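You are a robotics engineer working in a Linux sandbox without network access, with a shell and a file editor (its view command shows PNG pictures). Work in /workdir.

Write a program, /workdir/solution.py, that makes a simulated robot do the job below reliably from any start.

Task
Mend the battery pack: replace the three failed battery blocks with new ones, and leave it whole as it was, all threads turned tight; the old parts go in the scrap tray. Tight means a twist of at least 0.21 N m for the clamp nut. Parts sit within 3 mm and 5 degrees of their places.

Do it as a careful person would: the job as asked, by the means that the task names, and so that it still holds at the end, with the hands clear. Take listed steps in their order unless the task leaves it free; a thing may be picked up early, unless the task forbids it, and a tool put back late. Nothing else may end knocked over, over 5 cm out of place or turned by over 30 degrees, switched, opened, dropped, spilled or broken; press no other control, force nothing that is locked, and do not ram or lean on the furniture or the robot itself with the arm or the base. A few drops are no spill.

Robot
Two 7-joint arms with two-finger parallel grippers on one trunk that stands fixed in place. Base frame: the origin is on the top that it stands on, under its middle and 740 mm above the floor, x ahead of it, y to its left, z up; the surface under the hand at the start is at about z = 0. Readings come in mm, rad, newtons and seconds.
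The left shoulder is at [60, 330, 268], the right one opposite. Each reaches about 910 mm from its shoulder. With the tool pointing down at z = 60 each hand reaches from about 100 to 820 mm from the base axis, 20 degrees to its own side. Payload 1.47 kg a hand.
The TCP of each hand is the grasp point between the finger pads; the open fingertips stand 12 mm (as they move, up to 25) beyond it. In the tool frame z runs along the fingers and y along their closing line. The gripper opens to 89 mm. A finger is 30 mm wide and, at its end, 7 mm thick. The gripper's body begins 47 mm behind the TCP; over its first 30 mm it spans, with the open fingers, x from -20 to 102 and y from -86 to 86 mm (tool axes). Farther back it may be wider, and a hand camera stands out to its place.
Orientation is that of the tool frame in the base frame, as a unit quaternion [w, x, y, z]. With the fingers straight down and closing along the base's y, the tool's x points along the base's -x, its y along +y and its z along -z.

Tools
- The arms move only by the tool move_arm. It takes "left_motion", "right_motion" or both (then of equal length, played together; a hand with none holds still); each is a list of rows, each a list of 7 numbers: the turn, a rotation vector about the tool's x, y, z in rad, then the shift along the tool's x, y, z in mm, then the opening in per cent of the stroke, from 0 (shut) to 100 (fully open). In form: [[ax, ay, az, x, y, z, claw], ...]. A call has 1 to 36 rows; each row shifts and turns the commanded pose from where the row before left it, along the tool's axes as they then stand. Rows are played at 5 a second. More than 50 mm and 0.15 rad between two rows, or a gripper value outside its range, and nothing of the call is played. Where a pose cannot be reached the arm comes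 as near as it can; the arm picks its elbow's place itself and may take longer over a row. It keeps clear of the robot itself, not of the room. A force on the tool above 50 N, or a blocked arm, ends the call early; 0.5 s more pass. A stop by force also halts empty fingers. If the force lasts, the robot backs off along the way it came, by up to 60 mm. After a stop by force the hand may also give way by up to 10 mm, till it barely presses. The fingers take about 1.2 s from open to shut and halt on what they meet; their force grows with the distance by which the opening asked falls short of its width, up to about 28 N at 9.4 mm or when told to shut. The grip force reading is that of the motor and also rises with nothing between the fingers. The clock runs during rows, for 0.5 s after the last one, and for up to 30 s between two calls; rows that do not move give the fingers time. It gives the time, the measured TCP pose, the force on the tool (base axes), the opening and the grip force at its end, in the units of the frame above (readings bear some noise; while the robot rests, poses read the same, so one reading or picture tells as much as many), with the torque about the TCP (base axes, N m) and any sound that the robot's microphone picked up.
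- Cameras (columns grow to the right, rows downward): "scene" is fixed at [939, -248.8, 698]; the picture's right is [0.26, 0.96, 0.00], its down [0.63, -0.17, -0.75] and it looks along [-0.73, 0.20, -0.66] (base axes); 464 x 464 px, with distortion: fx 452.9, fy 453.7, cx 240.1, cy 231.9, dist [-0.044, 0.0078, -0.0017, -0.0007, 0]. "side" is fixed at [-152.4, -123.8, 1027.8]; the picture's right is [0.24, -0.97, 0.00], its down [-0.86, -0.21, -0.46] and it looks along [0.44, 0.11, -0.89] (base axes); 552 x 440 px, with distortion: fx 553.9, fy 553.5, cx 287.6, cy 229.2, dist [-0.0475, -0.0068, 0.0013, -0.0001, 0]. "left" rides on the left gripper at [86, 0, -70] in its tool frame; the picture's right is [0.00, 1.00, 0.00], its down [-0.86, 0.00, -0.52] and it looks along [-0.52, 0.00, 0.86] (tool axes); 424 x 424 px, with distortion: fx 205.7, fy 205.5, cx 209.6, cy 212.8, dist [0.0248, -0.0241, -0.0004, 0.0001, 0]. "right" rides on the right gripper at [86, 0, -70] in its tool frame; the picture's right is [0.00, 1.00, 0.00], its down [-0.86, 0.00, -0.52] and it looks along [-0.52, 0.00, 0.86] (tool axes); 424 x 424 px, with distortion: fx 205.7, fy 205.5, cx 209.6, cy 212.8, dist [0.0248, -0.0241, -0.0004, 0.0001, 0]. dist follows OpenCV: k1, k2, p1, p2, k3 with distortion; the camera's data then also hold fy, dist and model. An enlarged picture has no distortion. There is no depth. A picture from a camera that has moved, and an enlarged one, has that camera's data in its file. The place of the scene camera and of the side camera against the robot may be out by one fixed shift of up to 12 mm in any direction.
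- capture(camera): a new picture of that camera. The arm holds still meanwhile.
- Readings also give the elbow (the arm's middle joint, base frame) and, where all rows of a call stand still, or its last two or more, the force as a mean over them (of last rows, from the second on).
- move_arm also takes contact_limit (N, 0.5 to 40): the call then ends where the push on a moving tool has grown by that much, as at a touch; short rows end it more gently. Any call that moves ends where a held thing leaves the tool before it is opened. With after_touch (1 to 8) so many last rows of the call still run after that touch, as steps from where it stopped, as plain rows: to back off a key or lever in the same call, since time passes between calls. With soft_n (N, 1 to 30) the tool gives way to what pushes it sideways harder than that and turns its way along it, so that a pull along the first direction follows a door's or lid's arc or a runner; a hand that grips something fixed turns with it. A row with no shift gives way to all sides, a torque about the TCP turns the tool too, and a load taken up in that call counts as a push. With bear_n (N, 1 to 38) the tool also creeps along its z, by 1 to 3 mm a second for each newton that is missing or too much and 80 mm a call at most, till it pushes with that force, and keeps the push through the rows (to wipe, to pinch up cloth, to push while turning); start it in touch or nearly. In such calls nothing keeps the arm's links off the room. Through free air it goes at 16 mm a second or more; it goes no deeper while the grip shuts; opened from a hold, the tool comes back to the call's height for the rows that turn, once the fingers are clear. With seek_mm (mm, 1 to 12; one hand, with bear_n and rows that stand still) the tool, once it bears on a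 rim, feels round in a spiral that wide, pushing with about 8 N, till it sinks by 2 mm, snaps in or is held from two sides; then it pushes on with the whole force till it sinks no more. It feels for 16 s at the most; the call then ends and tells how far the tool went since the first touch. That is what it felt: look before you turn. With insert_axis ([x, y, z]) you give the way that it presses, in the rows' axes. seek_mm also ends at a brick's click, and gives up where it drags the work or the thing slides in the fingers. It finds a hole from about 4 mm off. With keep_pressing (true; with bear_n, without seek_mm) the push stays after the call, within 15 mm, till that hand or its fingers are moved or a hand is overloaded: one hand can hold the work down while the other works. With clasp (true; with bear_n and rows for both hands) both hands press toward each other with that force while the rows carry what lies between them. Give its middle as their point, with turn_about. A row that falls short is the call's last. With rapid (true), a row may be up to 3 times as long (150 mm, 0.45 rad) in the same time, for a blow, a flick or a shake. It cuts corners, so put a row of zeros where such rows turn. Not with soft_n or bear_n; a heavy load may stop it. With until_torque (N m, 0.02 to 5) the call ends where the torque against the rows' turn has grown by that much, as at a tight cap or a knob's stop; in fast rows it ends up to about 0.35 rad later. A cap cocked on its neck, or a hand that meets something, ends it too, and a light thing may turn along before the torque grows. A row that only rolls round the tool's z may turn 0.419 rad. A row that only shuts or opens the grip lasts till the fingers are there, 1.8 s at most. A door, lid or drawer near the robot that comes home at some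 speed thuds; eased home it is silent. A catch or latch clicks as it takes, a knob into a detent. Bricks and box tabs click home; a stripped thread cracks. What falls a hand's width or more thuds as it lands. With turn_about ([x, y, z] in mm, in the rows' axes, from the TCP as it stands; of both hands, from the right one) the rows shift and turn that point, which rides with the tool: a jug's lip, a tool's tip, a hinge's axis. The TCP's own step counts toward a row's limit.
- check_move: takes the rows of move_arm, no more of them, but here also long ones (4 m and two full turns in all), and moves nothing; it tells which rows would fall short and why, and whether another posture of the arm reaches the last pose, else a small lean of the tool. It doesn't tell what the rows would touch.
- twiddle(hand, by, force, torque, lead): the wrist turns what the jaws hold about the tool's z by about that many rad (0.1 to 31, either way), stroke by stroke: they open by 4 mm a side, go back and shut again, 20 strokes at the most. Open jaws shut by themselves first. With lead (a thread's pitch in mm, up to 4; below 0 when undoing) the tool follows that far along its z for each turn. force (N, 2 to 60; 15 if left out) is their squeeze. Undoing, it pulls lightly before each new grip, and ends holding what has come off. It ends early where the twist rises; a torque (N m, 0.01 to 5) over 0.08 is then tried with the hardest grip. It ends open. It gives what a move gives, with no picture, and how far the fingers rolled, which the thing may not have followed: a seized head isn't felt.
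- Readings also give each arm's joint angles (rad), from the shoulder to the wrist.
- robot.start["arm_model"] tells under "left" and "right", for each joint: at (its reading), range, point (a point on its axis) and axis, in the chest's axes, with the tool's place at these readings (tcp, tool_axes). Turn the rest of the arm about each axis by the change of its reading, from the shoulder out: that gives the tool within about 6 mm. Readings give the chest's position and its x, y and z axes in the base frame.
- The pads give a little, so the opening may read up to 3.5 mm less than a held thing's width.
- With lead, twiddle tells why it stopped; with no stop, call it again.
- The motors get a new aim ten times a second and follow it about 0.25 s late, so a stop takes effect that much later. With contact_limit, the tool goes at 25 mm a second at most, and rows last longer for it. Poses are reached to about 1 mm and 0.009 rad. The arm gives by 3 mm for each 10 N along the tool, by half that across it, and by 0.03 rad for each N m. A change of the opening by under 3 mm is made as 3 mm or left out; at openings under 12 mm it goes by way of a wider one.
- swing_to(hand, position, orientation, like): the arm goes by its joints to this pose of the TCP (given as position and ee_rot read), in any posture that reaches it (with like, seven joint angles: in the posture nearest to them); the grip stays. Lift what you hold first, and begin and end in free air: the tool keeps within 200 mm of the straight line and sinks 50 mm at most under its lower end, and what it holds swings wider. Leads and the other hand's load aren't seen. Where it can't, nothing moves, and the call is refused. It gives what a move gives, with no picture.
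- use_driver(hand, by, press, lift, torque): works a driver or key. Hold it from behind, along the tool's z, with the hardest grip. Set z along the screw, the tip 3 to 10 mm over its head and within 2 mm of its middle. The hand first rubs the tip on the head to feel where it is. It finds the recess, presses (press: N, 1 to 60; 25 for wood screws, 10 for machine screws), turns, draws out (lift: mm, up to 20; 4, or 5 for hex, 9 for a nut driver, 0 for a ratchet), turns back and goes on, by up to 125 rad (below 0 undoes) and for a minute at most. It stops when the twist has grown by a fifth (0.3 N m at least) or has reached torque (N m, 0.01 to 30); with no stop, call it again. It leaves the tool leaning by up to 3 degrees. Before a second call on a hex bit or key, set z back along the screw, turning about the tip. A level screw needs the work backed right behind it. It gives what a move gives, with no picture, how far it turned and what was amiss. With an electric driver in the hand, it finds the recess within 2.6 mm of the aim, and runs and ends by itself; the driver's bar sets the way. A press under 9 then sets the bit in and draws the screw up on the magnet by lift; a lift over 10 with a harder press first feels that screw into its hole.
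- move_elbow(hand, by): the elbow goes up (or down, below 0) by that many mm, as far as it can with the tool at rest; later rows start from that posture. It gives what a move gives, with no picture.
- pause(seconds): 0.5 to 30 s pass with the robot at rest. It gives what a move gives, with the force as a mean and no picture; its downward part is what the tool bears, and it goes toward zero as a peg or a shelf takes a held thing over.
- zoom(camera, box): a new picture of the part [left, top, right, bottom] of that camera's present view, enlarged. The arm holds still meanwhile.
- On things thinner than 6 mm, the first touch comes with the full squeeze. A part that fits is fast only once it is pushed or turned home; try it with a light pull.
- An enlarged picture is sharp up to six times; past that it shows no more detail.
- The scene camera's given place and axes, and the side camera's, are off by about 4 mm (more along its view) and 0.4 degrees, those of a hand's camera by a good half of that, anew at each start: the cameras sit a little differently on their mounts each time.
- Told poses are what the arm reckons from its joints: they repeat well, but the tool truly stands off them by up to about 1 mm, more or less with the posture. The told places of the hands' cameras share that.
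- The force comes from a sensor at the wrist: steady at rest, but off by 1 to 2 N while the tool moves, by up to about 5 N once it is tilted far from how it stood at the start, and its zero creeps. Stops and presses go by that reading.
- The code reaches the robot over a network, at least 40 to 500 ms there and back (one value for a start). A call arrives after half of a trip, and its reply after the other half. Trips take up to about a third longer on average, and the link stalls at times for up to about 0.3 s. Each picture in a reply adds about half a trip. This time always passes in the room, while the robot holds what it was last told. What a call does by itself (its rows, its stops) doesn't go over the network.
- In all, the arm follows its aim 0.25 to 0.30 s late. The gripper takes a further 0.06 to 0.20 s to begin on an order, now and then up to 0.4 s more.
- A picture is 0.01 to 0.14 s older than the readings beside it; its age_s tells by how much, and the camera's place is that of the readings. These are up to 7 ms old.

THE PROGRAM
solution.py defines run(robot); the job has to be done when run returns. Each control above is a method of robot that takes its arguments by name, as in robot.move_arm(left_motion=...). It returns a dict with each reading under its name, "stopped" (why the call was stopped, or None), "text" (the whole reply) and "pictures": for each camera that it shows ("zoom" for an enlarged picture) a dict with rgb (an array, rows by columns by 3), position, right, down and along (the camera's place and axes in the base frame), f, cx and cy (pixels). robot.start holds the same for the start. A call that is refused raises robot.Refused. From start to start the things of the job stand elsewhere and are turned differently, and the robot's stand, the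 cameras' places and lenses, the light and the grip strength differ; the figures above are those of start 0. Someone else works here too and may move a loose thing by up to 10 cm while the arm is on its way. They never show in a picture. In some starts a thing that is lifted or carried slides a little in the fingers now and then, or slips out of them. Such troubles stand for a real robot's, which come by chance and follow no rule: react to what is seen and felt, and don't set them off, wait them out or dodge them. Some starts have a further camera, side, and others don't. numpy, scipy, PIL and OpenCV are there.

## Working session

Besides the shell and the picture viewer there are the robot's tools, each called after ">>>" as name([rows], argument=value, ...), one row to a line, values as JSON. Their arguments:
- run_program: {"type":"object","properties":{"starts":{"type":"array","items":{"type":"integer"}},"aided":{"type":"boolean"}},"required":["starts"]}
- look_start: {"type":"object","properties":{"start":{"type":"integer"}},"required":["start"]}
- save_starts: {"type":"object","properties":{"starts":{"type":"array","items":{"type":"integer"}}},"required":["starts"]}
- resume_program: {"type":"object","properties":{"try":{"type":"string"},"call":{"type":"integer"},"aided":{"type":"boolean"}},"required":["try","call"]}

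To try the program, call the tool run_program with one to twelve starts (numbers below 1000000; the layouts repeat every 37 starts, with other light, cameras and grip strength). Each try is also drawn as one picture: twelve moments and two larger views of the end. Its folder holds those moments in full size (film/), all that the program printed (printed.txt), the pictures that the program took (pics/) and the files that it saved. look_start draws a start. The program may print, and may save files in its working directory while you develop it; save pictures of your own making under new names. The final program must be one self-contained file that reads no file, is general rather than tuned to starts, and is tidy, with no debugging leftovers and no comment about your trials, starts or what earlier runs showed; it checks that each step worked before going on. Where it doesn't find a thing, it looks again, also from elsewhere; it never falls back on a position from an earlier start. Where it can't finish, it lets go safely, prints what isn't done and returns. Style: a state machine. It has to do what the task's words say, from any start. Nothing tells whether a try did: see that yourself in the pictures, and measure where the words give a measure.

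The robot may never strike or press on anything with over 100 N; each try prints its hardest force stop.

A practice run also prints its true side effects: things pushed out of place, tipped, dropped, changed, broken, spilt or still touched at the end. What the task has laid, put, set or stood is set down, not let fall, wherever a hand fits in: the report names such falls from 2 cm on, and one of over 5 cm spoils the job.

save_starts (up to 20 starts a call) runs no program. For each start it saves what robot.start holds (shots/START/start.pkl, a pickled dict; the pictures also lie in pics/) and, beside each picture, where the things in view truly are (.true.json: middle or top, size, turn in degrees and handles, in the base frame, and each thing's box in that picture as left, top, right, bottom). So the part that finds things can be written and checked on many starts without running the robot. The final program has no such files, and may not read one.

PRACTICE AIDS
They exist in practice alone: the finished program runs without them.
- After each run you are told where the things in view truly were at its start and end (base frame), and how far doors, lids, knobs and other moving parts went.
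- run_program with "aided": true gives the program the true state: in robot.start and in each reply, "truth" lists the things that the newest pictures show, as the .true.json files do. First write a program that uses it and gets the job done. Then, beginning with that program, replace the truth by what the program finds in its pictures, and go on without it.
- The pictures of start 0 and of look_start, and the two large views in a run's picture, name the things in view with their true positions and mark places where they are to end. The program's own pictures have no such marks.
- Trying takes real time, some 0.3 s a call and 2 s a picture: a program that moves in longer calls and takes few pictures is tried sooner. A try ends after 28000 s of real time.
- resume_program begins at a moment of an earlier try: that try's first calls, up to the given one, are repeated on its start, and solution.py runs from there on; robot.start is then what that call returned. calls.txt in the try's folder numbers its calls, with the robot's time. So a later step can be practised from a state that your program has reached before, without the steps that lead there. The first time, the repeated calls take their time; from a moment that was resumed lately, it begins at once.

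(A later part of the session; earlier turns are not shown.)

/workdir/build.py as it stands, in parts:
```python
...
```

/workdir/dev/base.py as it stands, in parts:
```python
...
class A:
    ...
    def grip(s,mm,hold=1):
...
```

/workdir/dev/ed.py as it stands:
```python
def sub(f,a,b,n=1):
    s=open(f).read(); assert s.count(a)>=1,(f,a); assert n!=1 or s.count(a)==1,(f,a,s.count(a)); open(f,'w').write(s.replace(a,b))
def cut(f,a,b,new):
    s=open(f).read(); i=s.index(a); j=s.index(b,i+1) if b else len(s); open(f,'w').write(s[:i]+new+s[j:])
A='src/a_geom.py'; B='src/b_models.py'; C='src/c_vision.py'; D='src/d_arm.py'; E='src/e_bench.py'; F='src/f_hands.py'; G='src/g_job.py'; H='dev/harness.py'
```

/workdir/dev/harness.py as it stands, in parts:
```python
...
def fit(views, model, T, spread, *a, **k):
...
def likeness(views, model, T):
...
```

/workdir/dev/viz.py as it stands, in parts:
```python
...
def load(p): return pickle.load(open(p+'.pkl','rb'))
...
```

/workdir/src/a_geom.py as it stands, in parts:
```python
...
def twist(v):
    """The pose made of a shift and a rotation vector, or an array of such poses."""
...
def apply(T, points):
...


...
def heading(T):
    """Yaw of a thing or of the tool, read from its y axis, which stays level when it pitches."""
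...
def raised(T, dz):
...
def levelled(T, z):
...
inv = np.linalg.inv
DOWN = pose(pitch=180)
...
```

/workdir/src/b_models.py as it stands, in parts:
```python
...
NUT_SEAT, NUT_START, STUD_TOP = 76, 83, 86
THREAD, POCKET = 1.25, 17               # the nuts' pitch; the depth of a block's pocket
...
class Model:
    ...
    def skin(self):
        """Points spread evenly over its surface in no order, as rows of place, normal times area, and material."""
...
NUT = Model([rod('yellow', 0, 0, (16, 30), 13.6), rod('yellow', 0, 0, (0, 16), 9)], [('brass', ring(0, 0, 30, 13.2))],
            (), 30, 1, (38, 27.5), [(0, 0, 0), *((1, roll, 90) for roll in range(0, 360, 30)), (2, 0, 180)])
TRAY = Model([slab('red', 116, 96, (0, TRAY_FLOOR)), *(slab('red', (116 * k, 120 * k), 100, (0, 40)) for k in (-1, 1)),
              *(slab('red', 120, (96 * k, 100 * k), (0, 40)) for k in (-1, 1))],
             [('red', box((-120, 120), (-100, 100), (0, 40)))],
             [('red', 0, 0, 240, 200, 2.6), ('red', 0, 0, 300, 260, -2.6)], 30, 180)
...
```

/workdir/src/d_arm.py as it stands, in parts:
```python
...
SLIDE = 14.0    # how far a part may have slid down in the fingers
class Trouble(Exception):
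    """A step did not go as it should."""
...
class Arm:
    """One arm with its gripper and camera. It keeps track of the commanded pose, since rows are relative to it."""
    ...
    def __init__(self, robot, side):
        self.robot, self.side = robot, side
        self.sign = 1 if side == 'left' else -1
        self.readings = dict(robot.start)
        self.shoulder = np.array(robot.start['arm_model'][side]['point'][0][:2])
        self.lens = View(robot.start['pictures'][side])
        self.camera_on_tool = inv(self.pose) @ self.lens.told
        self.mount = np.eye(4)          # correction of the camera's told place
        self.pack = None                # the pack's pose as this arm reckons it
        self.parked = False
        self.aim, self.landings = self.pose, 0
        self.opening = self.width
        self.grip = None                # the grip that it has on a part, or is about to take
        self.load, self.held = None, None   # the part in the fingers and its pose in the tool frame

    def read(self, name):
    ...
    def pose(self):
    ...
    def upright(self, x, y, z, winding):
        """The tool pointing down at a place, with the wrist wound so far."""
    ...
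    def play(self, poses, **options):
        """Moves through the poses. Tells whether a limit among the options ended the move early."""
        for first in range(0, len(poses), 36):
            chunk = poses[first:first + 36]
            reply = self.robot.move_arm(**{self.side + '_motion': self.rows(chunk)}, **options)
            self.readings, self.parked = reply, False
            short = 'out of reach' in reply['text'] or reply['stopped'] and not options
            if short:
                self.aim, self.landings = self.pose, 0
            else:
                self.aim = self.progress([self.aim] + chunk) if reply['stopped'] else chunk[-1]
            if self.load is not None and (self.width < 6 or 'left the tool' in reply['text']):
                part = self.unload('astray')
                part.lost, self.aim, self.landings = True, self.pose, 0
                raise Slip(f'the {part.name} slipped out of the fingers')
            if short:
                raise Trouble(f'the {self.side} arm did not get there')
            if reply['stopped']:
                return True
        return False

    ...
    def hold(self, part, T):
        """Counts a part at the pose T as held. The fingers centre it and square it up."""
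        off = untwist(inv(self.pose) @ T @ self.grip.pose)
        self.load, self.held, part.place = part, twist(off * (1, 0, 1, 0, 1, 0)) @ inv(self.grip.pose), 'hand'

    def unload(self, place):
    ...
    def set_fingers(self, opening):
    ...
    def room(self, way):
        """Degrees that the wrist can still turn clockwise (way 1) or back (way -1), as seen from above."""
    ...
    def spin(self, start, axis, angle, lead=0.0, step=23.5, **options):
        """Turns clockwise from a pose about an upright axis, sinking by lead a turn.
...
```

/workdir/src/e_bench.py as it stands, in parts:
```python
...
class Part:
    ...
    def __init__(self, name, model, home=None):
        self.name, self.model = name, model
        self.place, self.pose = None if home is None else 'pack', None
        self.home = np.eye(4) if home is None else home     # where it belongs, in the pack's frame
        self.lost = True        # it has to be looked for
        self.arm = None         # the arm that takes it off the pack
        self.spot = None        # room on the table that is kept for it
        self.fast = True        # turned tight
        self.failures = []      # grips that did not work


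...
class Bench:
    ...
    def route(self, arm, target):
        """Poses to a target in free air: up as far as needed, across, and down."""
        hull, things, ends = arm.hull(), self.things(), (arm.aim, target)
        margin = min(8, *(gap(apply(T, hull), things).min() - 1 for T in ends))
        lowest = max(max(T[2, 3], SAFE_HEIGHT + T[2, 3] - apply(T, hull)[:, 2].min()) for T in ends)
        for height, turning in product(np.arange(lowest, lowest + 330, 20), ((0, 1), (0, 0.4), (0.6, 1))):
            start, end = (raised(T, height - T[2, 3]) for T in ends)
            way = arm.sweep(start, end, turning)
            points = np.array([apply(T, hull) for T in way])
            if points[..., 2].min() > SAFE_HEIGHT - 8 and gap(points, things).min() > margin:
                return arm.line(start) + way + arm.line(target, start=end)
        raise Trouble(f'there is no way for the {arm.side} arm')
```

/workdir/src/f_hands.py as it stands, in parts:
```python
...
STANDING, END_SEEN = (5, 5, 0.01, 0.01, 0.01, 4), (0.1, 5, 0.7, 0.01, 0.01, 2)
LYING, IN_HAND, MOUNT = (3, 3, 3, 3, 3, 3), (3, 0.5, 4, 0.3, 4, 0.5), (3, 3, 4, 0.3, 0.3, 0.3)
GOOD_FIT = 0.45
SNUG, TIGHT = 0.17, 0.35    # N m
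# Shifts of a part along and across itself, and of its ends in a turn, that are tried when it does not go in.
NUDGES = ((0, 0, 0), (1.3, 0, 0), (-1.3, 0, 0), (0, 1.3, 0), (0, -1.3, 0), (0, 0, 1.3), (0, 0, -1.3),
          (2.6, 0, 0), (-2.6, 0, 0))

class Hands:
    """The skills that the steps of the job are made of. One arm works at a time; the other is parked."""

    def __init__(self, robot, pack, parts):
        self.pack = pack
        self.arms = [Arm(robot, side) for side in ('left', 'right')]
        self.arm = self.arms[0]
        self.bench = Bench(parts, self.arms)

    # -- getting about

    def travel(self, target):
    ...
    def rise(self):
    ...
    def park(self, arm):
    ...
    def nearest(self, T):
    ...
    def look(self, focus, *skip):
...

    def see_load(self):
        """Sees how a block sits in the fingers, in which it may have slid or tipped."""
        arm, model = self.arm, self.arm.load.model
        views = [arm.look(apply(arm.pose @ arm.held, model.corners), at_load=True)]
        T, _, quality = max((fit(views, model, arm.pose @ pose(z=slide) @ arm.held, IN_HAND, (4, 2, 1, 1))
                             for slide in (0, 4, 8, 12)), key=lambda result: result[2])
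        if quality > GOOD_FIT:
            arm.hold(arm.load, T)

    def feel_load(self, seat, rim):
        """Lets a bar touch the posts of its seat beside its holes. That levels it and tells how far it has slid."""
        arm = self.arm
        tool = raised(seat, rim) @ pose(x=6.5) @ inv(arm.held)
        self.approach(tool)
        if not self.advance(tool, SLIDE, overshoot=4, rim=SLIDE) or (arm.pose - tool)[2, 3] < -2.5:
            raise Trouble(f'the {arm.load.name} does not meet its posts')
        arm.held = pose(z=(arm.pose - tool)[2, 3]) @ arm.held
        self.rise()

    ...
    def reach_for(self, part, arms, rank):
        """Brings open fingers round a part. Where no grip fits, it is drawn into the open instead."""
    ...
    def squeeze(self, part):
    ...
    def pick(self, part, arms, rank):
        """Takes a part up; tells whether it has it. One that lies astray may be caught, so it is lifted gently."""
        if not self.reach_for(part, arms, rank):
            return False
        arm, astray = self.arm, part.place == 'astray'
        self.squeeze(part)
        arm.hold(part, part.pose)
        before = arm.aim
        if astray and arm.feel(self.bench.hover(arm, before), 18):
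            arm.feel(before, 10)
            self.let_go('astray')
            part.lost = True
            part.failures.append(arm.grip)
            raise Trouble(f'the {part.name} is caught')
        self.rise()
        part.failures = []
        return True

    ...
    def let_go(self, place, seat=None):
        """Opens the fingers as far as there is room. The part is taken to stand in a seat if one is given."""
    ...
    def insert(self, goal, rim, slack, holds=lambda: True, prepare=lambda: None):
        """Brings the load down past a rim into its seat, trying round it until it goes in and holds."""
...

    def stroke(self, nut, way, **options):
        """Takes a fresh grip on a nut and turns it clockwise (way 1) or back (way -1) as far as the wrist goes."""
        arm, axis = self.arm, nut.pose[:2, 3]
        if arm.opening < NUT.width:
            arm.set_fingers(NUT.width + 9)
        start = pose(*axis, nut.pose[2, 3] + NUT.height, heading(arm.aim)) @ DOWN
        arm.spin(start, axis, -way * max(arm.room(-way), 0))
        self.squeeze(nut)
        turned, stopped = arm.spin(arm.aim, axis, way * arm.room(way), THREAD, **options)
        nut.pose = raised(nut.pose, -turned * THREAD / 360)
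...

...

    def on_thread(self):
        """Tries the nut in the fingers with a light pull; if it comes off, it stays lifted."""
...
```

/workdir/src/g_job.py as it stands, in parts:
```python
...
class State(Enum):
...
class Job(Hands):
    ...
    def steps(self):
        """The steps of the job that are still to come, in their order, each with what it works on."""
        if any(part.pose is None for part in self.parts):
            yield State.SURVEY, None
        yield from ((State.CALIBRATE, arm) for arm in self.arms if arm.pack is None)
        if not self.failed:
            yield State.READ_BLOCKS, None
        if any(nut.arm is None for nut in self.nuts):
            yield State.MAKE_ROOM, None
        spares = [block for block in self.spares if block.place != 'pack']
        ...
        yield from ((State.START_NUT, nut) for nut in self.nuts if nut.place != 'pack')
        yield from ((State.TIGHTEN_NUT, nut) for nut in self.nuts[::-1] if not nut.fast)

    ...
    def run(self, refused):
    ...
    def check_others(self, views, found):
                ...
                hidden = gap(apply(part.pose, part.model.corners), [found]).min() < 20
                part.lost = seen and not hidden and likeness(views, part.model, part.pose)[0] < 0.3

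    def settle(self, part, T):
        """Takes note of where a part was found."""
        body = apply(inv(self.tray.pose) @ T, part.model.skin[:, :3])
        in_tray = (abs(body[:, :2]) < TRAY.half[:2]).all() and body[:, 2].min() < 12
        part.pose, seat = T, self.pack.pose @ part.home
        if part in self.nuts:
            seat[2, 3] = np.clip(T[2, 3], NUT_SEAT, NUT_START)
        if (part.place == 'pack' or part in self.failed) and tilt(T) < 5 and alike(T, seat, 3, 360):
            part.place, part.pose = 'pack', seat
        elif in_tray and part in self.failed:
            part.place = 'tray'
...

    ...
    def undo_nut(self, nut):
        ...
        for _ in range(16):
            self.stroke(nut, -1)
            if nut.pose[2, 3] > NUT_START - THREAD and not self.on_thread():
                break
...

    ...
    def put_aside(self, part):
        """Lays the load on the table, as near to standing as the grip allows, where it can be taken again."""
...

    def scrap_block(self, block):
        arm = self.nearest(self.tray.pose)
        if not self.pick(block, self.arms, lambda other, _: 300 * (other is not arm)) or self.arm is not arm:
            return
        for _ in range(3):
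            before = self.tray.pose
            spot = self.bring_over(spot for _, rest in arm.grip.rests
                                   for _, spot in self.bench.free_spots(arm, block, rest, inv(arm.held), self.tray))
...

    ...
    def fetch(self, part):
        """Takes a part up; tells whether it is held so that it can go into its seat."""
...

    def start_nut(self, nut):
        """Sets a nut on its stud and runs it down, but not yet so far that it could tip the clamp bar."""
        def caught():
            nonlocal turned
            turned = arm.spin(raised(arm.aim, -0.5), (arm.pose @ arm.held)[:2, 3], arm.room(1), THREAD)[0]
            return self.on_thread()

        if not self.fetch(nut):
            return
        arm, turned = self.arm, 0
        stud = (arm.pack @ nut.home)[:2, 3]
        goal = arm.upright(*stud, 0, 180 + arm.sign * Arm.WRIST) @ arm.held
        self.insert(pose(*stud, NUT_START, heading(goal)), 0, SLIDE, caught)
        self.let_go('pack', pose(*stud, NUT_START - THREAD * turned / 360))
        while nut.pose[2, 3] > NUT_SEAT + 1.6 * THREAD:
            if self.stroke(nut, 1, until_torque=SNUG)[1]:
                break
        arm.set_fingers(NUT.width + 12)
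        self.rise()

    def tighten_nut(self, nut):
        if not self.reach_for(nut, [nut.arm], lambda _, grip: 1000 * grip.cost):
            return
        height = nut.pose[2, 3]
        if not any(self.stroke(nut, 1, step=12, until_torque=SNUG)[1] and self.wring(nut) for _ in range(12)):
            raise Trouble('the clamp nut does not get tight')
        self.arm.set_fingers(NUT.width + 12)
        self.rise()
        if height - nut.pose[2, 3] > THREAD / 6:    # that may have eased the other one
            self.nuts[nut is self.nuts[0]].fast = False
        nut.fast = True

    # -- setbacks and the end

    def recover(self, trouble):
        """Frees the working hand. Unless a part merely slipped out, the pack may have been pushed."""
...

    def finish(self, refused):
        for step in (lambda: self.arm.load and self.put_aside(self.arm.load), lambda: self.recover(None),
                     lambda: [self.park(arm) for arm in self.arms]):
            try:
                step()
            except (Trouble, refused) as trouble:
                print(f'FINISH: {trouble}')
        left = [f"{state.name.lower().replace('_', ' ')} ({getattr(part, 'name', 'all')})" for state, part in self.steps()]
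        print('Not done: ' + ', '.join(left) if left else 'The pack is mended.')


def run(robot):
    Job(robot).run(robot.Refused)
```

View /workdir/runs/024_start0/film.png

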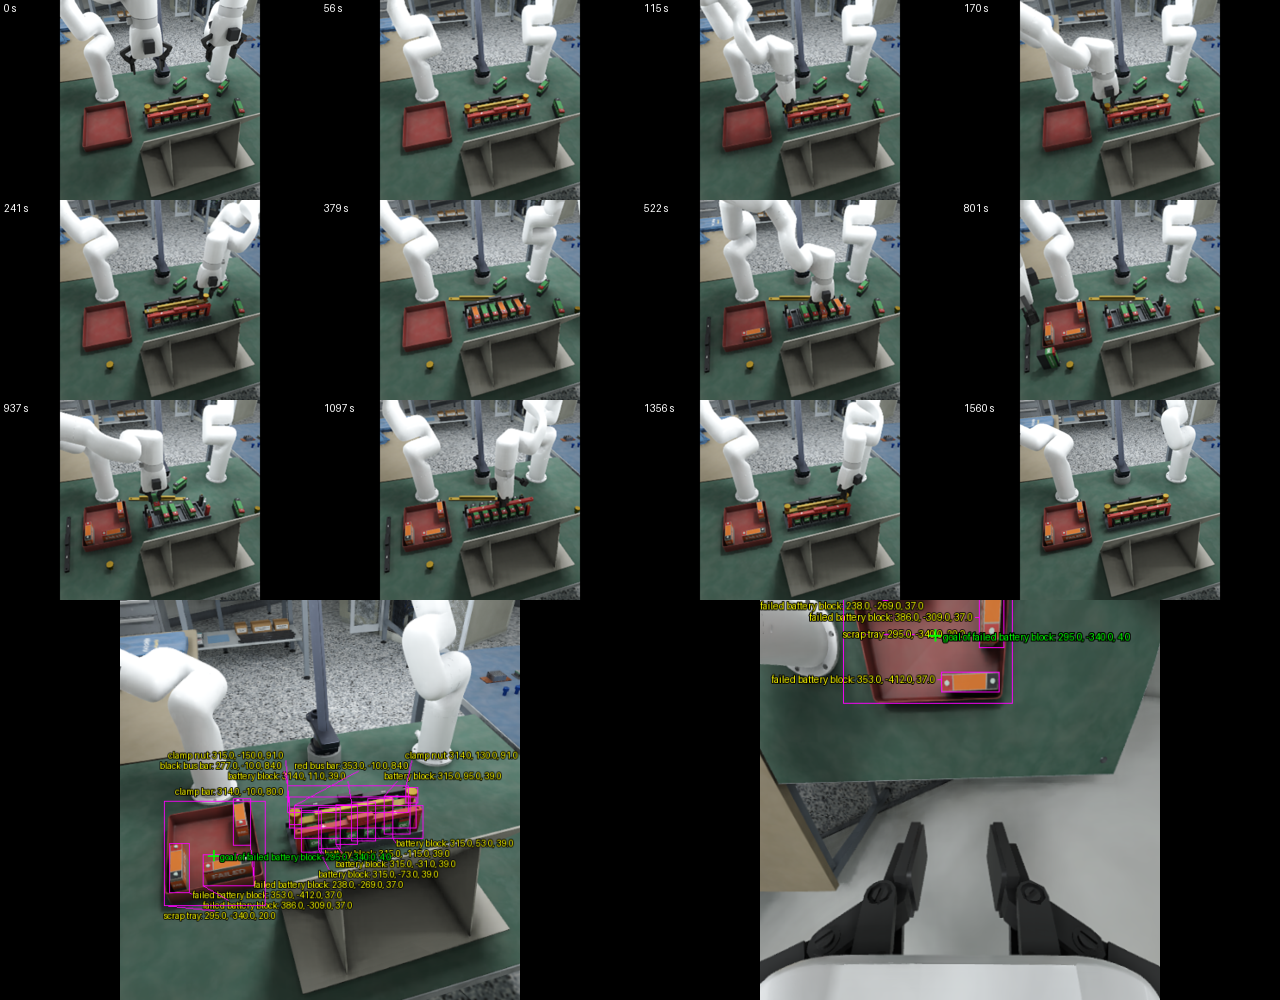

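```bash
cd /workdir; awk '/=== fit_block new block call 436/,/=== fit_bar red/' runs/024_start0/log.txt | grep -vE 'rise/fly|advance/fly' | cut -c1-175 | awk '/see_load/{if(c++%4)next}1'
```

```text
=== fit_block new block call 436 t 882
   GRIP right new block table cost0 width25.0 open45 steps0 tool[ 385.1  -580.14   61.5  -179.68] lean0 wind142
438 887.1 r travel/fly n15  p[384.9, -579.9, 97.4] y-179.8 j3 F[-0.4 -0.7  1.2] T0.03 w44.9
   FIT close_in/sight v98 NEW_BLOCK q0.99 d[-0.61 -0.81  0.   -0.   -0.   -0.01] err[-0.3  -0.33  0.  ] dyaw0.3 tilt0  
440 889.9 r close_in/advance n5 [4] p[384.5, -579.9, 61.9] y-179.7 j5 F[-0.2 -0.7  1.4] T0.03 w44.9
   FIT close_in/sight v99 NEW_BLOCK q0.96 d[-0.7  -0.77  0.   -0.   -0.   -0.05] err[-0.21 -0.36  0.  ] dyaw0.3 tilt0  
442 892.4 r squeeze/set_fingers n1  p[384.5, -579.7, 61.8] y-179.7 j5 F[-0.2 -0.7  1.2] T0.04 w24.8
444 900.9 r travel/fly n25  p[314.9, -116.0, 151.7] y0.0 j-98 F[-0.4 -0.8 -2. ] T0.02 w24.8
   FIT insert/see_load v100 NEW_BLOCK q0.93 d[-2.29 -0.04  1.24  0.    0.84 -0.09] err[-1.44 -0.93  1.13] dyaw-0.1 tilt0  
   SEE_LOAD [ 1.67  0.   -0.65  0.    0.76  0.  ]
447 906.8 r insert/advance n23 [4] p[315.8, -115.9, 83.1] y-0.1 j-94 F[-0.5 -0.8 -2. ] T0.01 w24.8 stopped in row 13 (right hand): touch
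449 910.3 r travel/fly n2  p[317.4, -115.8, 150.8] y-0.1 j-98 F[-0.6 -0.7 -2.2] T0.02 w24.8
   FIT insert/see_load v101 NEW_BLOCK q0.94 d[-0.96  0.2   1.21  0.    0.32 -0.02] err[-2.09 -0.65  1.14] dyaw-0.1 tilt1  
   SEE_LOAD [ 1.97  0.   -1.58  0.    0.89  0.  ]
452 916.1 r insert/advance n23 [4] p[318.2, -115.9, 84.9] y-0.2 j-95 F[-0.6 -1.2 -1.6] T0.01 w24.8 stopped in row 12 (right hand): touch
454 919.5 r travel/fly n2  p[316.3, -115.4, 150.4] y-0.1 j-98 F[-0.3 -0.8 -2.3] T0.02 w24.8
   FIT insert/see_load v102 NEW_BLOCK q0.94 d[-0.48 -0.19 -0.28  0.01  0.15 -0.03] err[-2.18 -0.59  1.19] dyaw-0.1 tilt1  
   SEE_LOAD [ 1.98  0.   -1.02  0.    0.84  0.  ]
456 924.2 r insert/advance n22 [4] p[315.8, -116.0, 83.1] y-0.1 j-95 F[-0.6 -1.  -2.2] T0.02 w24.8 stopped in row 12 (right hand): touch
458 927.7 r travel/fly n2  p[317.7, -114.3, 150.1] y-0.1 j-98 F[-0.5 -0.9 -2.1] T0.02 w24.8
   FIT insert/see_load v103 NEW_BLOCK q0.96 d[-0.12 -0.18  0.69  0.01  0.09 -0.05] err[-1.43 -0.48  1.29] dyaw-0.2 tilt1  
   SEE_LOAD [ 1.98  0.   -1.71  0.    0.93  0.  ]
461 933.4 r insert/advance n23 [4] p[317.4, -114.8, 84.7] y-0.1 j-95 F[-0.6 -1.1 -1.4] T0.04 w24.8 stopped in row 12 (right hand): touch
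463 936.9 r travel/fly n2  p[317.9, -117.2, 150.4] y-0.1 j-98 F[-0.3 -1.  -2.1] T0.02 w24.8
   FIT insert/see_load v104 NEW_BLOCK q0.94 d[-0.69  0.14 -0.25  0.    0.34 -0.03] err[-2.5  -0.11  1.32] dyaw-0.1 tilt1  
   SEE_LOAD [ 2.31  0.   -1.47  0.    1.27  0.  ]
466 942.4 r insert/advance n22 [4] p[318.4, -116.6, 84.5] y-0.2 j-95 F[ 0.  -0.2 -1.9] T0.0 w24.8 stopped in row 11 (right hand): touch
468 945.8 r travel/fly n2  p[317.9, -115.6, 150.6] y1.7 j-100 F[-0.6 -1.3 -2.2] T0.02 w24.8
   FIT insert/see_load v105 NEW_BLOCK q0.90 d[-0.77 -0.05 -3.17  0.01  0.13 -0.03] err[-3.14 -0.64  2.34] dyaw-0.3 tilt1  
   SEE_LOAD [3.01 0.   1.69 0.   1.4  0.  ]
471 951.2 r insert/advance n22 [4] p[318.2, -114.8, 87.9] y1.6 j-97 F[-0.2  0.  -2.2] T-0.02 w24.8 stopped in row 11 (right hand): touch
473 954.7 r travel/fly n2  p[318.4, -115.1, 153.4] y-1.7 j-97 F[-0.3 -1.3 -2.6] T0.03 w24.8
   FIT insert/see_load v106 NEW_BLOCK q0.94 d[ 0.82 -0.11 -0.46  0.01 -0.31 -0.04] err[-1.75 -0.13  1.67] dyaw0.2 tilt2  
   SEE_LOAD [2.22 0.   2.47 0.   0.87 0.  ]
476 960.3 r insert/advance n22 [4] p[317.7, -116.0, 88.5] y-1.6 j-95 F[-0.4 -1.1 -1.8] T0.02 w24.8 stopped in row 11 (right hand): touch
478 963.7 r travel/fly n2  p[320.2, -115.5, 154.7] y0.2 j-100 F[-0.6 -0.9 -2.6] T0.02 w24.8
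   FIT insert/see_load v107 NEW_BLOCK q0.95 d[-0.38 -0.11 -0.09  0.    0.12 -0.06] err[-2.26 -0.56  1.61] dyaw0.2 tilt1  
   SEE_LOAD [2.47 0.   2.55 0.   1.   0.  ]
481 969.3 r insert/advance n23 [4] p[320.2, -115.6, 88.4] y-0.3 j-97 F[-0.5 -1.2 -1. ] T0.01 w24.8 stopped in row 12 (right hand): touch
483 972.6 r travel/fly n2  p[315.2, -115.7, 154.3] y-0.3 j-99 F[-0.3 -0.9 -2.6] T0.02 w24.8
   FIT insert/see_load v108 NEW_BLOCK q0.87 d[ 0.02 -0.13  0.63  0.01  0.17  0.04] err[-2.15 -0.82  1.84] dyaw-0.3 tilt1  
   SEE_LOAD [2.25 0.   1.93 0.   1.16 0.  ]
486 980.0 r insert/advance n23 [4] p[314.5, -115.8, 72.8] y0.2 j-96 F[-0.7 -0.6 -1.6] T0.02 w24.8 stopped in row 21 (right hand): touch
487 981.6 r let_go/set_fingers n1  p[315.5, -115.8, 72.8] y0.2 j-96 F[-0.4 -0.7  0.7] T0.02 w28.3
   FIT fit_block/sight v109 NEW_BLOCK q0.99 d[-0.4  -0.58  0.   -0.    0.    0.21] err[-0.27 -1.26  0.  ] dyaw0.2 tilt0  
=== fit_block new block call 489 t 983
490 989.5 r travel/fly n19  p[331.6, -498.6, 380.0] y-91.9 j-68 F[-0.6 -0.9  1. ] T0.01 w28.3
   GRIP left new block table cost0 width25.0 open45 steps0 tool[370.   280.    61.5  163.29] lean0 wind172
492 994.1 l travel/fly n17  p[370.1, 280.0, 96.6] y163.6 j-8 F[-0.7 -0.1 -0.5] T0.02 w44.9
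   FIT close_in/sight v110 NEW_BLOCK q0.28 d[ 1.87  4.15 -0.   -0.   -0.   -4.35] err[-1.02 -2.56 -0.  ] dyaw-5.1 tilt0  
   FIT close_in/sight v110 NEW_BLOCK q0.90 d[-1.04  0.75 -0.    0.   -0.   -0.5 ] err[-0.92  0.97 -0.  ] dyaw0.1 tilt0  
495 997.9 l close_in/advance n5 [4] p[373.5, 287.6, 60.9] y164.4 j-9 F[-0.2  0.   0.2] T0.03 w44.9
   FIT close_in/sight v111 NEW_BLOCK q0.89 d[-0.05  0.53 -0.   -0.   -0.   -0.16] err[-0.82  1.5  -0.  ] dyaw-0.1 tilt0  
497 1000.1 l squeeze/set_fingers n1  p[373.4, 287.6, 61.1] y164.0 j-9 F[-0.4  0.1  0.3] T0.01 w24.8
499 1006.1 l travel/fly n9  p[315.4, 12.4, 150.2] y-180.0 j47 F[ 0.  -0.1 -3.6] T0.02 w24.8
   FIT insert/see_load v112 NEW_BLOCK q0.59 d[-4.73  0.06 -0.72  0.    5.42  0.06] err[-3.21  0.52  4.23] dyaw0.1 tilt0  
   SEE_LOAD [0.91 0.   4.99 0.   0.91 0.  ]
502 1013.8 l insert/advance n22 [4] p[314.5, 11.0, 77.6] y-179.8 j54 F[ 1.   0.1 -3.1] T0.03 w24.8 stopped in row 18 (left hand): touch
503 1016.0 l advance/feel n6 [9] p[314.6, 11.5, 72.9] y-179.8 j55 F[ 1.4  0.5 -1.6] T0.01 w24.8 stopped in row 6 (left hand): touch
504 1017.5 l let_go/set_fingers n1  p[313.8, 11.8, 72.8] y-179.8 j54 F[ 0.1  0.1 -0.2] T0.01 w28.3
   FIT fit_block/sight v113 NEW_BLOCK q0.93 d[-0.74  0.12 -0.    0.   -0.   -0.01] err[-0.11  0.45 -0.  ] dyaw0.2 tilt0  
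=== fit_block new block call 506 t 1019
507 1024.8 l travel/fly n20  p[329.9, 500.5, 380.0] y-95.9 j57 F[-0.1  0.1 -0.3] T0.02 w28.3
   GRIP right new block table cost0 width25.0 open36 steps0 tool[115.    72.5   61.5  -55.17] lean0 wind137
509 1032.2 r travel/fly n25  p[114.7, 72.4, 242.8] y-55.0 j-41 F[-0.4 -0.7  1.3] T0.02 w35.6
   FIT close_in/sight v114 NEW_BLOCK q0.98 d[-1.25 -1.08 -0.    0.   -0.   -0.82] err[ 0.6  -0.91 -0.  ] dyaw0.0 tilt0  
512 1041.8 r close_in/advance n23 [4] p[115.6, 72.0, 62.8] y-55.8 j-42 F[-0.8 -0.7  1. ] T0.02 w35.6
   FIT close_in/sight v115 NEW_BLOCK q0.93 d[-0.13 -0.19 -0.    0.   -0.   -0.06] err[ 0.83 -0.92 -0.  ] dyaw-0.1 tilt0  
514 1044.0 r squeeze/set_fingers n1  p[115.7, 72.1, 63.2] y-55.8 j-42 F[-0.7 -0.8  1.3] T-0.01 w24.8
516 1052.7 r travel/fly n19  p[315.4, 94.5, 154.3] y-179.9 j56 F[-0.9 -0.7 -2.5] T0.02 w24.8
   FIT insert/see_load v116 NEW_BLOCK q0.98 d[ 1.23 -0.24 -6.53 -0.01 -0.61 -0.04] err[ 0.66 -0.52  0.56] dyaw0.1 tilt0  
   SEE_LOAD [-0.14  0.    8.45  0.    0.34  0.  ]
519 1060.2 r insert/advance n22 [4] p[315.3, 94.2, 76.0] y-179.9 j54 F[-0.5 -0.7 -1. ] T0.02 w24.8 stopped in row 22 (right hand): touch
520 1061.8 r let_go/set_fingers n1  p[315.3, 94.3, 76.1] y-180.0 j54 F[-0.8 -0.9  0.7] T0.02 w28.3
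   FIT fit_block/sight v117 NEW_BLOCK q0.99 d[-0.5   0.52 -0.   -0.   -0.    0.12] err[-0.16 -0.16 -0.  ] dyaw0.1 tilt0  
=== fit_bar red bus bar call 522 t 1064
```

```bash
cd /workdir; awk '/=== fit_block new block call 233/,/=== put_aside new/' runs/024_start3/log.txt | grep -vE 'rise/fly|advance/fly' | cut -c1-175 | awk '/see_load/{if(c++%4)next}1'
```

```text
=== fit_block new block call 233 t 428
234 430.8 r travel/fly n10  p[329.3, -499.5, 380.1] y160.9 j-28 F[-0.4  0.3  0.3] T0.02 w30.4
   GRIP left new block table cost0 width25.0 open45 steps0 tool[480.    27.5   61.5  125.84] lean0 wind162
236 435.3 l travel/fly n19  p[479.7, 27.8, 102.7] y125.7 j-20 F[-0.2  0.3  0.1] T0.0 w45.3
   FIT close_in/sight v43 NEW_BLOCK q0.39 d[ 2.87 -0.55  0.    0.    0.   10.63] err[-7.76 -5.14  0.  ] dyaw13.5 tilt0  
   FIT close_in/sight v43 NEW_BLOCK q0.98 d[-0.76 -0.61 -0.   -0.   -0.    0.08] err[-0.87  0.85 -0.  ] dyaw-0.3 tilt0  
239 438.8 l close_in/advance n6 [4] p[487.8, 31.2, 61.1] y122.4 j-24 F[-0.1  0.4  0.3] T0.0 w45.3
   FIT close_in/sight v44 NEW_BLOCK q0.98 d[ 0.08  0.13  0.   -0.    0.   -0.06] err[-0.73  0.85  0.  ] dyaw-0.4 tilt0  
241 440.4 l squeeze/set_fingers n1  p[487.7, 31.3, 60.8] y122.4 j-24 F[-0.   0.5  0.2] T0.02 w25.3
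243 445.5 l travel/fly n9  p[362.8, -114.5, 150.0] y179.9 j55 F[ 0.   0.4 -3.3] T-0.01 w25.3
   FIT insert/see_load v45 NEW_BLOCK q0.98 d[ 0.96 -0.13  0.19  0.   -0.55  0.07] err[-0.08  0.48 -0.62] dyaw-0.0 tilt0  
   SEE_LOAD [ 0.92  0.   -0.83  0.    0.58  0.  ]
246 450.0 l insert/advance n22 [4] p[363.7, -113.9, 86.0] y179.9 j53 F[ 1.1  0.9 -2.7] T0.0 w24.8 stopped in row 10 (left hand): touch
248 452.9 l travel/fly n2  p[365.2, -114.5, 150.5] y179.9 j54 F[-0.1  0.4 -3.3] T0.0 w24.8
   FIT insert/see_load v46 NEW_BLOCK q0.98 d[ 0.19 -0.21 -3.33 -0.    0.15 -0.02] err[ 0.41  0.23 -0.51] dyaw-0.1 tilt1  
   SEE_LOAD [1.31 0.   2.5  0.   0.43 0.  ]
251 459.6 l insert/advance n22 [4] p[364.4, -114.3, 70.4] y179.9 j54 F[-0.2  1.2 -1.5] T0.03 w24.8 stopped in row 22 (left hand): touch
252 461.0 l let_go/set_fingers n1  p[364.3, -114.3, 70.3] y179.9 j54 F[-0.   0.6 -0.5] T0.0 w28.3
   FIT fit_block/sight v47 NEW_BLOCK q0.99 d[ 0.23 -0.37  0.    0.   -0.   -0.05] err[-0.34  0.11  0.  ] dyaw-0.0 tilt0  
=== fit_block new block call 254 t 462
   GRIP left new block table cost0 width25.0 open45 steps0 tool[445.   385.    61.5  -72.88] lean0 wind279
256 466.7 l travel/fly n15  p[444.0, 385.8, 105.1] y-72.8 j102 F[0.1 0.5 0.1] T-0.01 w44.4
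   FIT close_in/sight v48 NEW_BLOCK q0.15 d[-4.71 -3.32  0.    0.   -0.   -0.31] err[-15.56  -4.48   0.  ] dyaw1.8 tilt0  
   FIT close_in/sight v48 NEW_BLOCK q0.98 d[ 0.51  0.46  0.    0.    0.   -0.24] err[-0.88  0.08  0.  ] dyaw0.5 tilt0  
259 469.9 l close_in/advance n6 [4] p[454.5, 393.6, 61.7] y-74.4 j93 F[-0.1  0.6 -0.1] T0.0 w44.4
   FIT close_in/sight v49 NEW_BLOCK q0.95 d[-0.56  0.18  0.   -0.   -0.   -0.07] err[-0.86  0.67  0.  ] dyaw0.4 tilt0  
261 472.3 l squeeze/set_fingers n1  p[454.9, 393.2, 61.8] y-74.4 j93 F[-0.   0.7  0.1] T-0.01 w24.8
263 483.4 l travel/fly n36  p[366.7, 22.4, 177.1] y7.9 j-125 F[ 0.1  0.3 -3.3] T0.0 w24.8
264 484.5 l travel/fly n2  p[364.3, 11.4, 151.1] y-0.0 j-134 F[ 0.1  0.5 -3.4] T0.0 w24.8
   FIT insert/see_load v50 NEW_BLOCK q0.94 d[-2.07  0.22 -1.42  0.    0.68 -0.01] err[-3.3   0.74  0.88] dyaw-0.0 tilt0  
   SEE_LOAD [0.83 0.   2.06 0.   0.51 0.  ]
267 489.2 l insert/advance n22 [4] p[364.8, 11.4, 86.4] y0.1 j-140 F[-0.2  0.5 -3. ] T0.02 w24.8 stopped in row 11 (left hand): touch
269 492.2 l travel/fly n2  p[366.6, 12.0, 153.4] y0.1 j-133 F[ 0.1  0.7 -3.5] T0.01 w24.8
   FIT insert/see_load v51 NEW_BLOCK q0.95 d[-0.71 -0.13  0.39 -0.    0.21 -0.02] err[-2.76  1.05  1.22] dyaw0.1 tilt1  
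   SEE_LOAD [1.3  0.   1.67 0.   0.73 0.  ]
272 496.9 l insert/advance n23 [4] p[367.2, 11.3, 87.5] y0.1 j-139 F[-0.3  0.8 -2. ] T0.02 w24.8 stopped in row 13 (left hand): touch
274 499.9 l travel/fly n2  p[364.0, 10.9, 153.6] y0.1 j-133 F[ 0.   0.7 -3.2] T-0.01 w24.8
   FIT insert/see_load v52 NEW_BLOCK q0.94 d[-0.21  0.05  0.08  0.    0.14 -0.05] err[-3.44  1.06  1.5 ] dyaw0.1 tilt1  
   SEE_LOAD [1.02 0.   1.94 0.   0.62 0.  ]
277 506.7 l insert/advance n22 [4] p[363.7, 11.4, 70.8] y0.1 j-140 F[-0.3  0.3 -2. ] T0.0 w24.8 stopped in row 21 (left hand): touch
278 508.0 l let_go/set_fingers n1  p[363.7, 11.5, 70.7] y0.1 j-140 F[-0.1  0.5 -0.3] T-0.01 w28.3
   FIT fit_block/sight v53 NEW_BLOCK q0.98 d[-0.15  0.13  0.   -0.    0.   -0.06] err[-0.73  0.62  0.  ] dyaw-0.1 tilt0  
=== fit_block new block call 280 t 509
281 516.4 l travel/fly n20  p[330.1, 500.9, 379.0] y92.2 j-86 F[0.1 0.4 0.3] T0.01 w28.3
282 check right hand would fall short: row 21 (row 21: the arm is stretched; short by 28.0 mm and 0.07 rad; another posture of the arm reaches the last pose)
   GRIP left new block table cost18 width25.2 open45.2 steps0 tool[190.81 327.87  63.84 138.32] lean15 wind139
284 520.4 l travel/fly n14  p[190.8, 328.6, 111.3] y138.4 j-23 F[0.3 0.1 0.5] T0.0 w45.5
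   FIT close_in/sight v54 NEW_BLOCK q0.98 d[-0.31  4.63 -0.   -0.   -0.    2.22] err[-0.16 -0.84 -0.  ] dyaw-0.5 tilt0  
287 523.8 l close_in/advance n6 [4] p[194.1, 332.0, 63.3] y140.2 j-5 F[0.4 0.2 0.4] T0.01 w45.5
   FIT close_in/sight v55 NEW_BLOCK q0.87 d[ 0.38 -0.14 -0.    0.    0.   -0.09] err[ 0.05 -1.18 -0.  ] dyaw-0.5 tilt0  
289 525.4 l squeeze/set_fingers n1  p[194.3, 332.0, 63.4] y140.2 j-5 F[0.2 0.  0.5] T0.01 w24.8
=== put_aside new block call 290 t 528
```

```bash
cd /workdir; awk '/=== fit_bar black/,/=== fit_bar clamp/' runs/024_start0/log.txt | grep -vE 'rise/fly|advance/fly' | cut -c1-175; awk '/=== lift_bar black/,/=== put_aside black/' runs/024_start0/log.txt | grep -E 'FIT|squeeze' | cut -c1-175; for r in 3 0; do awk '/=== tighten_nut/,/xxx/' runs/024_start$r/log.txt | awk '/===/{print ""; print} /wring/{for(i=1;i<=NF;i++) if($i~/^T/) printf "%s ", $i} /stroke\/spin.*\[0.17\]/{for(i=1;i<=NF;i++) if($i~/^[Tj]/) printf "(%s) ", $i}'; done
```

```text
=== fit_bar black bus bar call 542 t 1108
543 1112.5 l travel/fly n20  p[330.1, 498.8, 381.9] y-28.0 j124 F[-0.1 -0.3  0.1] T0.03 w36.4
   GRIP right black bus bar table cost0 width16.0 open36 steps0 tool[ 338.73 -511.79   28.5     3.29] lean0 wind324
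545 1118.1 r travel/fly n18  p[278.2, -515.3, 105.7] y3.3 j160 F[-0.7 -1.4  1.5] T0.03 w35.6
   FIT close_in/sight v121 BLACK_BAR q0.63 d[ 0.32 -0.48 -0.   -0.   -0.   -0.24] err[ 0.08 -0.25 -0.  ] dyaw0.0 tilt0  
547 1120.3 r travel/fly n3  p[337.8, -512.1, 106.3] y3.4 j160 F[-0.5 -1.   1.5] T0.02 w35.6
549 1124.0 r close_in/advance n6 [4] p[337.7, -512.7, 59.6] y3.3 j155 F[-0.9 -1.   1.7] T0.02 w35.6
   FIT close_in/sight v122 BLACK_BAR q0.83 d[ 0.01 -0.   -0.37 -0.    0.   -0.02] err[-0.26  0.21 -0.37] dyaw0.3 tilt0  
551 1126.6 r close_in/advance n4 [4] p[337.8, -512.6, 27.6] y3.3 j143 F[-0.9 -0.8  1.6] T0.02 w35.6
   FIT close_in/sight v123 BLACK_BAR q0.77 d[ 0.   -0.3  -0.49  0.    0.   -0.13] err[-0.26 -0.09 -0.49] dyaw0.2 tilt0  
553 1128.8 r squeeze/set_fingers n1  p[337.7, -512.5, 27.5] y3.4 j143 F[-0.8 -1.   1.8] T0.01 w16.0
555 1135.4 r travel/fly n15  p[277.7, -5.1, 131.0] y89.7 j148 F[-1.  -1.3  0.6] T0.02 w16.0
556 1138.6 r feel_load/advance n13 [4] p[278.2, -5.1, 108.7] y89.7 j147 F[-1.  -1.   1.6] T0.02 w16.0 stopped in row 12 (right hand): touch
   FEEL_LOAD [-1.07  0.   -1.8   0.   -0.    0.  ]
558 1141.2 r travel/fly n2  p[277.9, -12.1, 134.7] y89.7 j147 F[-1.1 -1.3  0.4] T0.02 w16.0
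559 1144.1 r insert/advance n13 [4] p[278.0, -11.4, 107.4] y89.7 j146 F[-1.4 -2.   2.1] T0.02 w16.0 stopped in row 8 (right hand): touch
561 1146.7 r travel/fly n2  p[277.7, -10.7, 134.1] y89.6 j147 F[-1.  -1.3  0.4] T0.02 w16.0
562 1149.3 r insert/advance n13 [4] p[278.0, -9.7, 108.5] y89.7 j147 F[-1.3 -1.8  1.8] T0.09 w16.0 stopped in row 8 (right hand): touch
564 1152.0 r travel/fly n2  p[277.5, -13.0, 134.8] y90.0 j147 F[-1.  -1.2  0.1] T0.02 w16.0
565 1154.7 r insert/advance n13 [4] p[277.5, -12.6, 108.4] y90.0 j146 F[-1.  -0.8  0.2] T0.01 w16.0 stopped in row 7 (right hand): touch
567 1157.2 r travel/fly n2  p[276.7, -11.5, 134.8] y89.9 j147 F[-0.7 -0.7  0.4] T0.03 w16.0
568 1160.6 r insert/advance n13 [4] p[276.6, -11.3, 100.9] y90.0 j146 F[-0.9 -1.   1.8] T0.04 w16.0 stopped in row 11 (right hand): touch
569 1162.6 r snaps/bear n6 [30] p[276.6, -11.5, 99.6] y90.0 j146 F[ -7.4 -10.9  24.2] T0.07 w16.0 heard: snap
570 1165.1 r let_go/set_fingers n1  p[276.5, -11.6, 99.6] y90.0 j146 F[-0.8 -1.2  1.4] T0.02 w36.4
=== fit_bar clamp bar call 571 t 1167
   FIT close_in/sight v32 BLACK_BAR q0.54 d[-0.26  0.36  0.    0.   -0.    0.2 ] err[-0.13 -0.89  0.  ] dyaw0.1 tilt0  
184 397.6 r squeeze/set_fingers n1  p[276.4, -11.2, 99.0] y-90.2 j-34 F[-1.4 -0.1  1.2] T0.05 w16.0

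=== tighten_nut clamp nut call 513 t 926
(j-140) (T0.02) (j-140) (T0.05) (j68) (T-0.08) T0.11 T0.1 T0.19 T0.2 T0.22 T0.22 T0.26 T0.27 T0.3 T0.31 T0.35 T0.34 T0.33 T0.35 T0.28 T0.24 
=== tighten_nut clamp nut call 546 t 974
(j115) (T0.03) (j115) (T0.21) (j-107) (T-0.02) T0.09 T0.15 T0.15 T0.19 T0.22 T0.21 T0.1 T0.24 T0.19 T0.25 T0.24 T0.23 T0.16 T0.27 T0.19 T0.18 T0.26 T0.21 T0.24 T0.27 T0.29 T0.3 T0.32 T0.3 T0.27 (j-137) (T-0.18) T0.17 T0.18 T0.29 T0.23 T0.22 T0.29 T0.34 T0.31 T0.24 
=== tighten_nut clamp nut call 602 t 1047
(j140) (T-0.4) T0.29 T0.42 
=== tighten_nut clamp nut call 678 t 1409
(j-127) (T0.04) (j-127) (T0.02) (j21) (T-0.07) T0.22 T0.18 T0.21 T0.22 T0.24 T0.24 T0.29 T0.28 T0.28 T0.32 T0.39 
=== tighten_nut clamp nut call 706 t 1460
(j115) (T0.09) (j110) (T-0.12) T0.18 T0.14 T0.08 T0.22 T0.17 T0.17 T0.21 T0.13 T0.22 T0.2 T0.2 T0.21 T0.23 T0.17 T0.19 T0.23 T0.18 T0.25 T0.2 T0.25 (j-109) (T-0.09) T0.14 T0.17 T0.14 T0.3 T0.19 
=== tighten_nut clamp nut call 750 t 1534
(j132) (T-0.23) T0.45 
```

```bash
cd /workdir; python - <<'E'
import sys; sys.path.insert(0,'dev')
from ed import *
sub(F,'''LYING, IN_HAND, MOUNT = (3, 3, 3, 3, 3, 3), (3, 0.5, 4, 0.3, 4, 0.5), (3, 3, 4, 0.3, 0.3, 0.3)''',
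'''LYING, IN_HAND, MOUNT = (3, 3, 3, 3, 3, 3), (0.2, 0.5, 4, 0.1, 0.1, 0.5), (3, 3, 4, 0.3, 0.3, 0.3)''')
cut(F,'NUDGES = ','\n\n\nclass Hands','''NUDGES = ((0, 0, 0), (1.1, 0, 0), (-1.1, 0, 0), (0, 1.1, 0), (0, -1.1, 0), (0, 0, 1), (0, 0, -1),
          *product((1.1, -1.1), (1.1, -1.1), (0,)), (2.3, 0, 0), (-2.3, 0, 0))''')
cut(F,'    def see_load','    def feel_load','''    def see_load(self):
        """Sees how far a block has slid down in the fingers."""
        arm, model = self.arm, self.arm.load.model
        views = [arm.look(apply(arm.pose @ arm.held, model.corners), at_load=True)]
        T, _, quality = max((fit(views, model, arm.pose @ pose(z=slide) @ arm.held, IN_HAND, (4, 2, 1, 1))
                             for slide in (0, 4, 8, 12)), key=lambda result: result[2])
        if quality > GOOD_FIT:
            arm.held[2, 3] = (inv(arm.pose) @ T)[2, 3]

''')
cut(F,'    def stroke','    def on_thread','''    def regrip(self, nut, way):
        """Takes a fresh grip on a nut, with the wrist wound back for a turn clockwise (way 1) or back (way -1)."""
        arm, axis = self.arm, nut.pose[:2, 3]
        if arm.opening < NUT.width:
            arm.set_fingers(NUT.width + 9)
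        arm.spin(pose(*axis, nut.pose[2, 3] + NUT.height, heading(arm.aim)) @ DOWN, axis, -way * max(arm.room(-way), 0))
        self.squeeze(nut)

    def turn(self, nut, angle, **options):
        """Turns the nut in the fingers clockwise; tells whether a limit among the options stopped it."""
        turned, stopped = self.arm.spin(self.arm.aim, nut.pose[:2, 3], angle, THREAD, **options)
        nut.pose = raised(nut.pose, -turned * THREAD / 360)
        return stopped

    def wring(self, nut, goal):
        """Turns a nut on in steps until it bears a twist at rest; gives the most that it bore."""
        arm, most = self.arm, 0.0
        for _ in range(140):
            if arm.opening > 0 or arm.room(1) < 0:
                self.regrip(nut, 1)
            self.turn(nut, 15 if most < 0.13 else 4)
            most = max(most, arm.read('ft_torque')[2])
            if most > goal:
                break
        nut.pose = levelled(nut.pose, NUT_SEAT if most > SNUG else max(nut.pose[2, 3], NUT_SEAT))
        return most

''')
sub(F,'SNUG, TIGHT = 0.17, 0.35    # N m','SNUG, ENOUGH, TIGHT = 0.15, 0.27, 0.36      # twists, in N m')
sub(G,'''            self.stroke(nut, -1)
''','''            self.regrip(nut, -1)
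            self.turn(nut, -arm.room(-1))
''')
cut(G,'    def start_nut','    # -- setbacks','''    def start_nut(self, nut):
        """Sets a nut on its stud and runs it down; the first one not so far that it would tip the clamp bar."""
        def caught():
            nonlocal turned
            turned = arm.spin(raised(arm.aim, -0.5), (arm.pose @ arm.held)[:2, 3], arm.room(1), THREAD)[0]
            return self.on_thread()

        if not self.fetch(nut):
            return
        arm, turned = self.arm, 0
        stud = (arm.pack @ nut.home)[:2, 3]
        goal = arm.upright(*stud, 0, 180 + arm.sign * Arm.WRIST) @ arm.held
        self.insert(pose(*stud, NUT_START, heading(goal)), 0, SLIDE, caught)
        self.let_go('pack', pose(*stud, NUT_START - THREAD * turned / 360))
        while (angle := 360 * (nut.pose[2, 3] - NUT_SEAT - 0.8) / THREAD) > 30:
            self.regrip(nut, 1)
            if self.turn(nut, min(angle, arm.room(1)), until_torque=SNUG):
                break
        if all(other.place == 'pack' for other in self.nuts):
            self.wring(nut, SNUG)
        arm.set_fingers(NUT.width + 12)
        self.rise()

    def tighten_nut(self, nut):
        """Turns a nut well past the twist asked, or past enough of it if the fingers slip before."""
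        if self.reach_for(nut, [nut.arm], lambda _, grip: 1000 * grip.cost):
            nut.fast = self.wring(nut, TIGHT) > ENOUGH
            self.arm.set_fingers(NUT.width + 12)
            self.rise()
            if not nut.fast:
                raise Trouble('the clamp nut does not get tight')

''')
sub(G,'for nut in self.nuts[::-1] if not nut.fast','for nut in self.nuts if not nut.fast')
cut(G,'    def finish(self','\n\ndef run(robot)','''    def finish(self, refused):
        left = [f"{state.name.lower().replace('_', ' ')} ({part.name})" for state, part in self.steps()]
        for step in (lambda: self.arm.load and self.put_aside(self.arm.load), lambda: self.recover(None),
                     lambda: [self.park(arm) for arm in self.arms]):
            try:
                step()
            except (Trouble, refused) as trouble:
                print(f'FINISH: {trouble}')
        print('Not done: ' + ', '.join(left) if left else 'The pack is mended.')
''')
sub(G,'''            yield State.SURVEY, None
''','''            yield State.SURVEY, self.pack
''')
sub(G,'yield State.READ_BLOCKS, None','yield State.READ_BLOCKS, self.pack')
sub(G,'yield State.MAKE_ROOM, None','yield State.MAKE_ROOM, self.pack')
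sub(D,"        self.robot, self.side = robot, side\n","        self.robot, self.side, self.name = robot, side, f'{side} arm'\n")
sub(D,"raise Trouble(f'the {self.side} arm did not get there')","raise Trouble(f'the {self.name} did not get there')")
sub(E,"there is no way for the {arm.side} arm","there is no way for the {arm.name}")
sub(G,'likeness(views, part.model, part.pose)[0] < 0.3','likeness(views, part.model, part.pose)[0] < 0.22')
# a block that fell into the tray is set down by hand
sub(D,"part.lost, self.aim, self.landings = True, self.pose, 0","part.lost, part.fell, self.aim, self.landings = True, True, self.pose, 0")
sub(D,'''        self.load, self.held, part.place = part, twist(off * (1, 0, 1, 0, 1, 0)) @ inv(self.grip.pose), 'hand'
''','''        self.load, self.held = part, twist(off * (1, 0, 1, 0, 1, 0)) @ inv(self.grip.pose)
        part.place, part.fell = 'hand', False
''')
sub(E,'''        self.failures = []      # grips that did not work
''','''        self.fell = False       # it came to lie where it does by slipping out of the fingers
        self.tries = 0          # to take it from there
        self.failures = []      # grips that did not work
''')
sub(F,'''        if not self.reach_for(part, arms, rank):
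            return False
        arm, astray''','''        part.tries += 1
        if not self.reach_for(part, arms, rank):
            return False
        arm, astray''')
sub(F,"        part.failures = []\n","        part.tries, part.failures = 0, []\n")
sub(G,'''        body = apply(inv(self.tray.pose) @ T, part.model.skin[:, :3])
        in_tray = (abs(body[:, :2]) < TRAY.half[:2]).all() and body[:, 2].min() < 12
        part.pose, seat = T, self.pack.pose @ part.home
''','''        part.pose, seat = T, self.pack.pose @ part.home
        in_tray = self.in_tray(part)
''')
sub(G,'''        elif in_tray and part in self.failed:''','''        elif in_tray and part in self.failed and not part.fell:''')
sub(G,'''    def settle(self, part, T):''','''    def in_tray(self, part):
        body = apply(inv(self.tray.pose) @ part.pose, part.model.skin[:, :3])
        return (abs(body[:, :2]) < TRAY.half[:2]).all() and body[:, 2].min() < 12

    def settle(self, part, T):''')
sub(G,'''    def scrap_block(self, block):
        arm = self.nearest(self.tray.pose)
''','''    def scrap_block(self, block):
        """Sets a block down in the tray. One that fell into it is set down anew, unless no hand gets to it."""
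        if block.tries > 2 and self.in_tray(block):
            block.place = 'tray'
            return
        arm = self.nearest(self.tray.pose)
''')
E
python build.py --dev
```

```text
1903 lines
```

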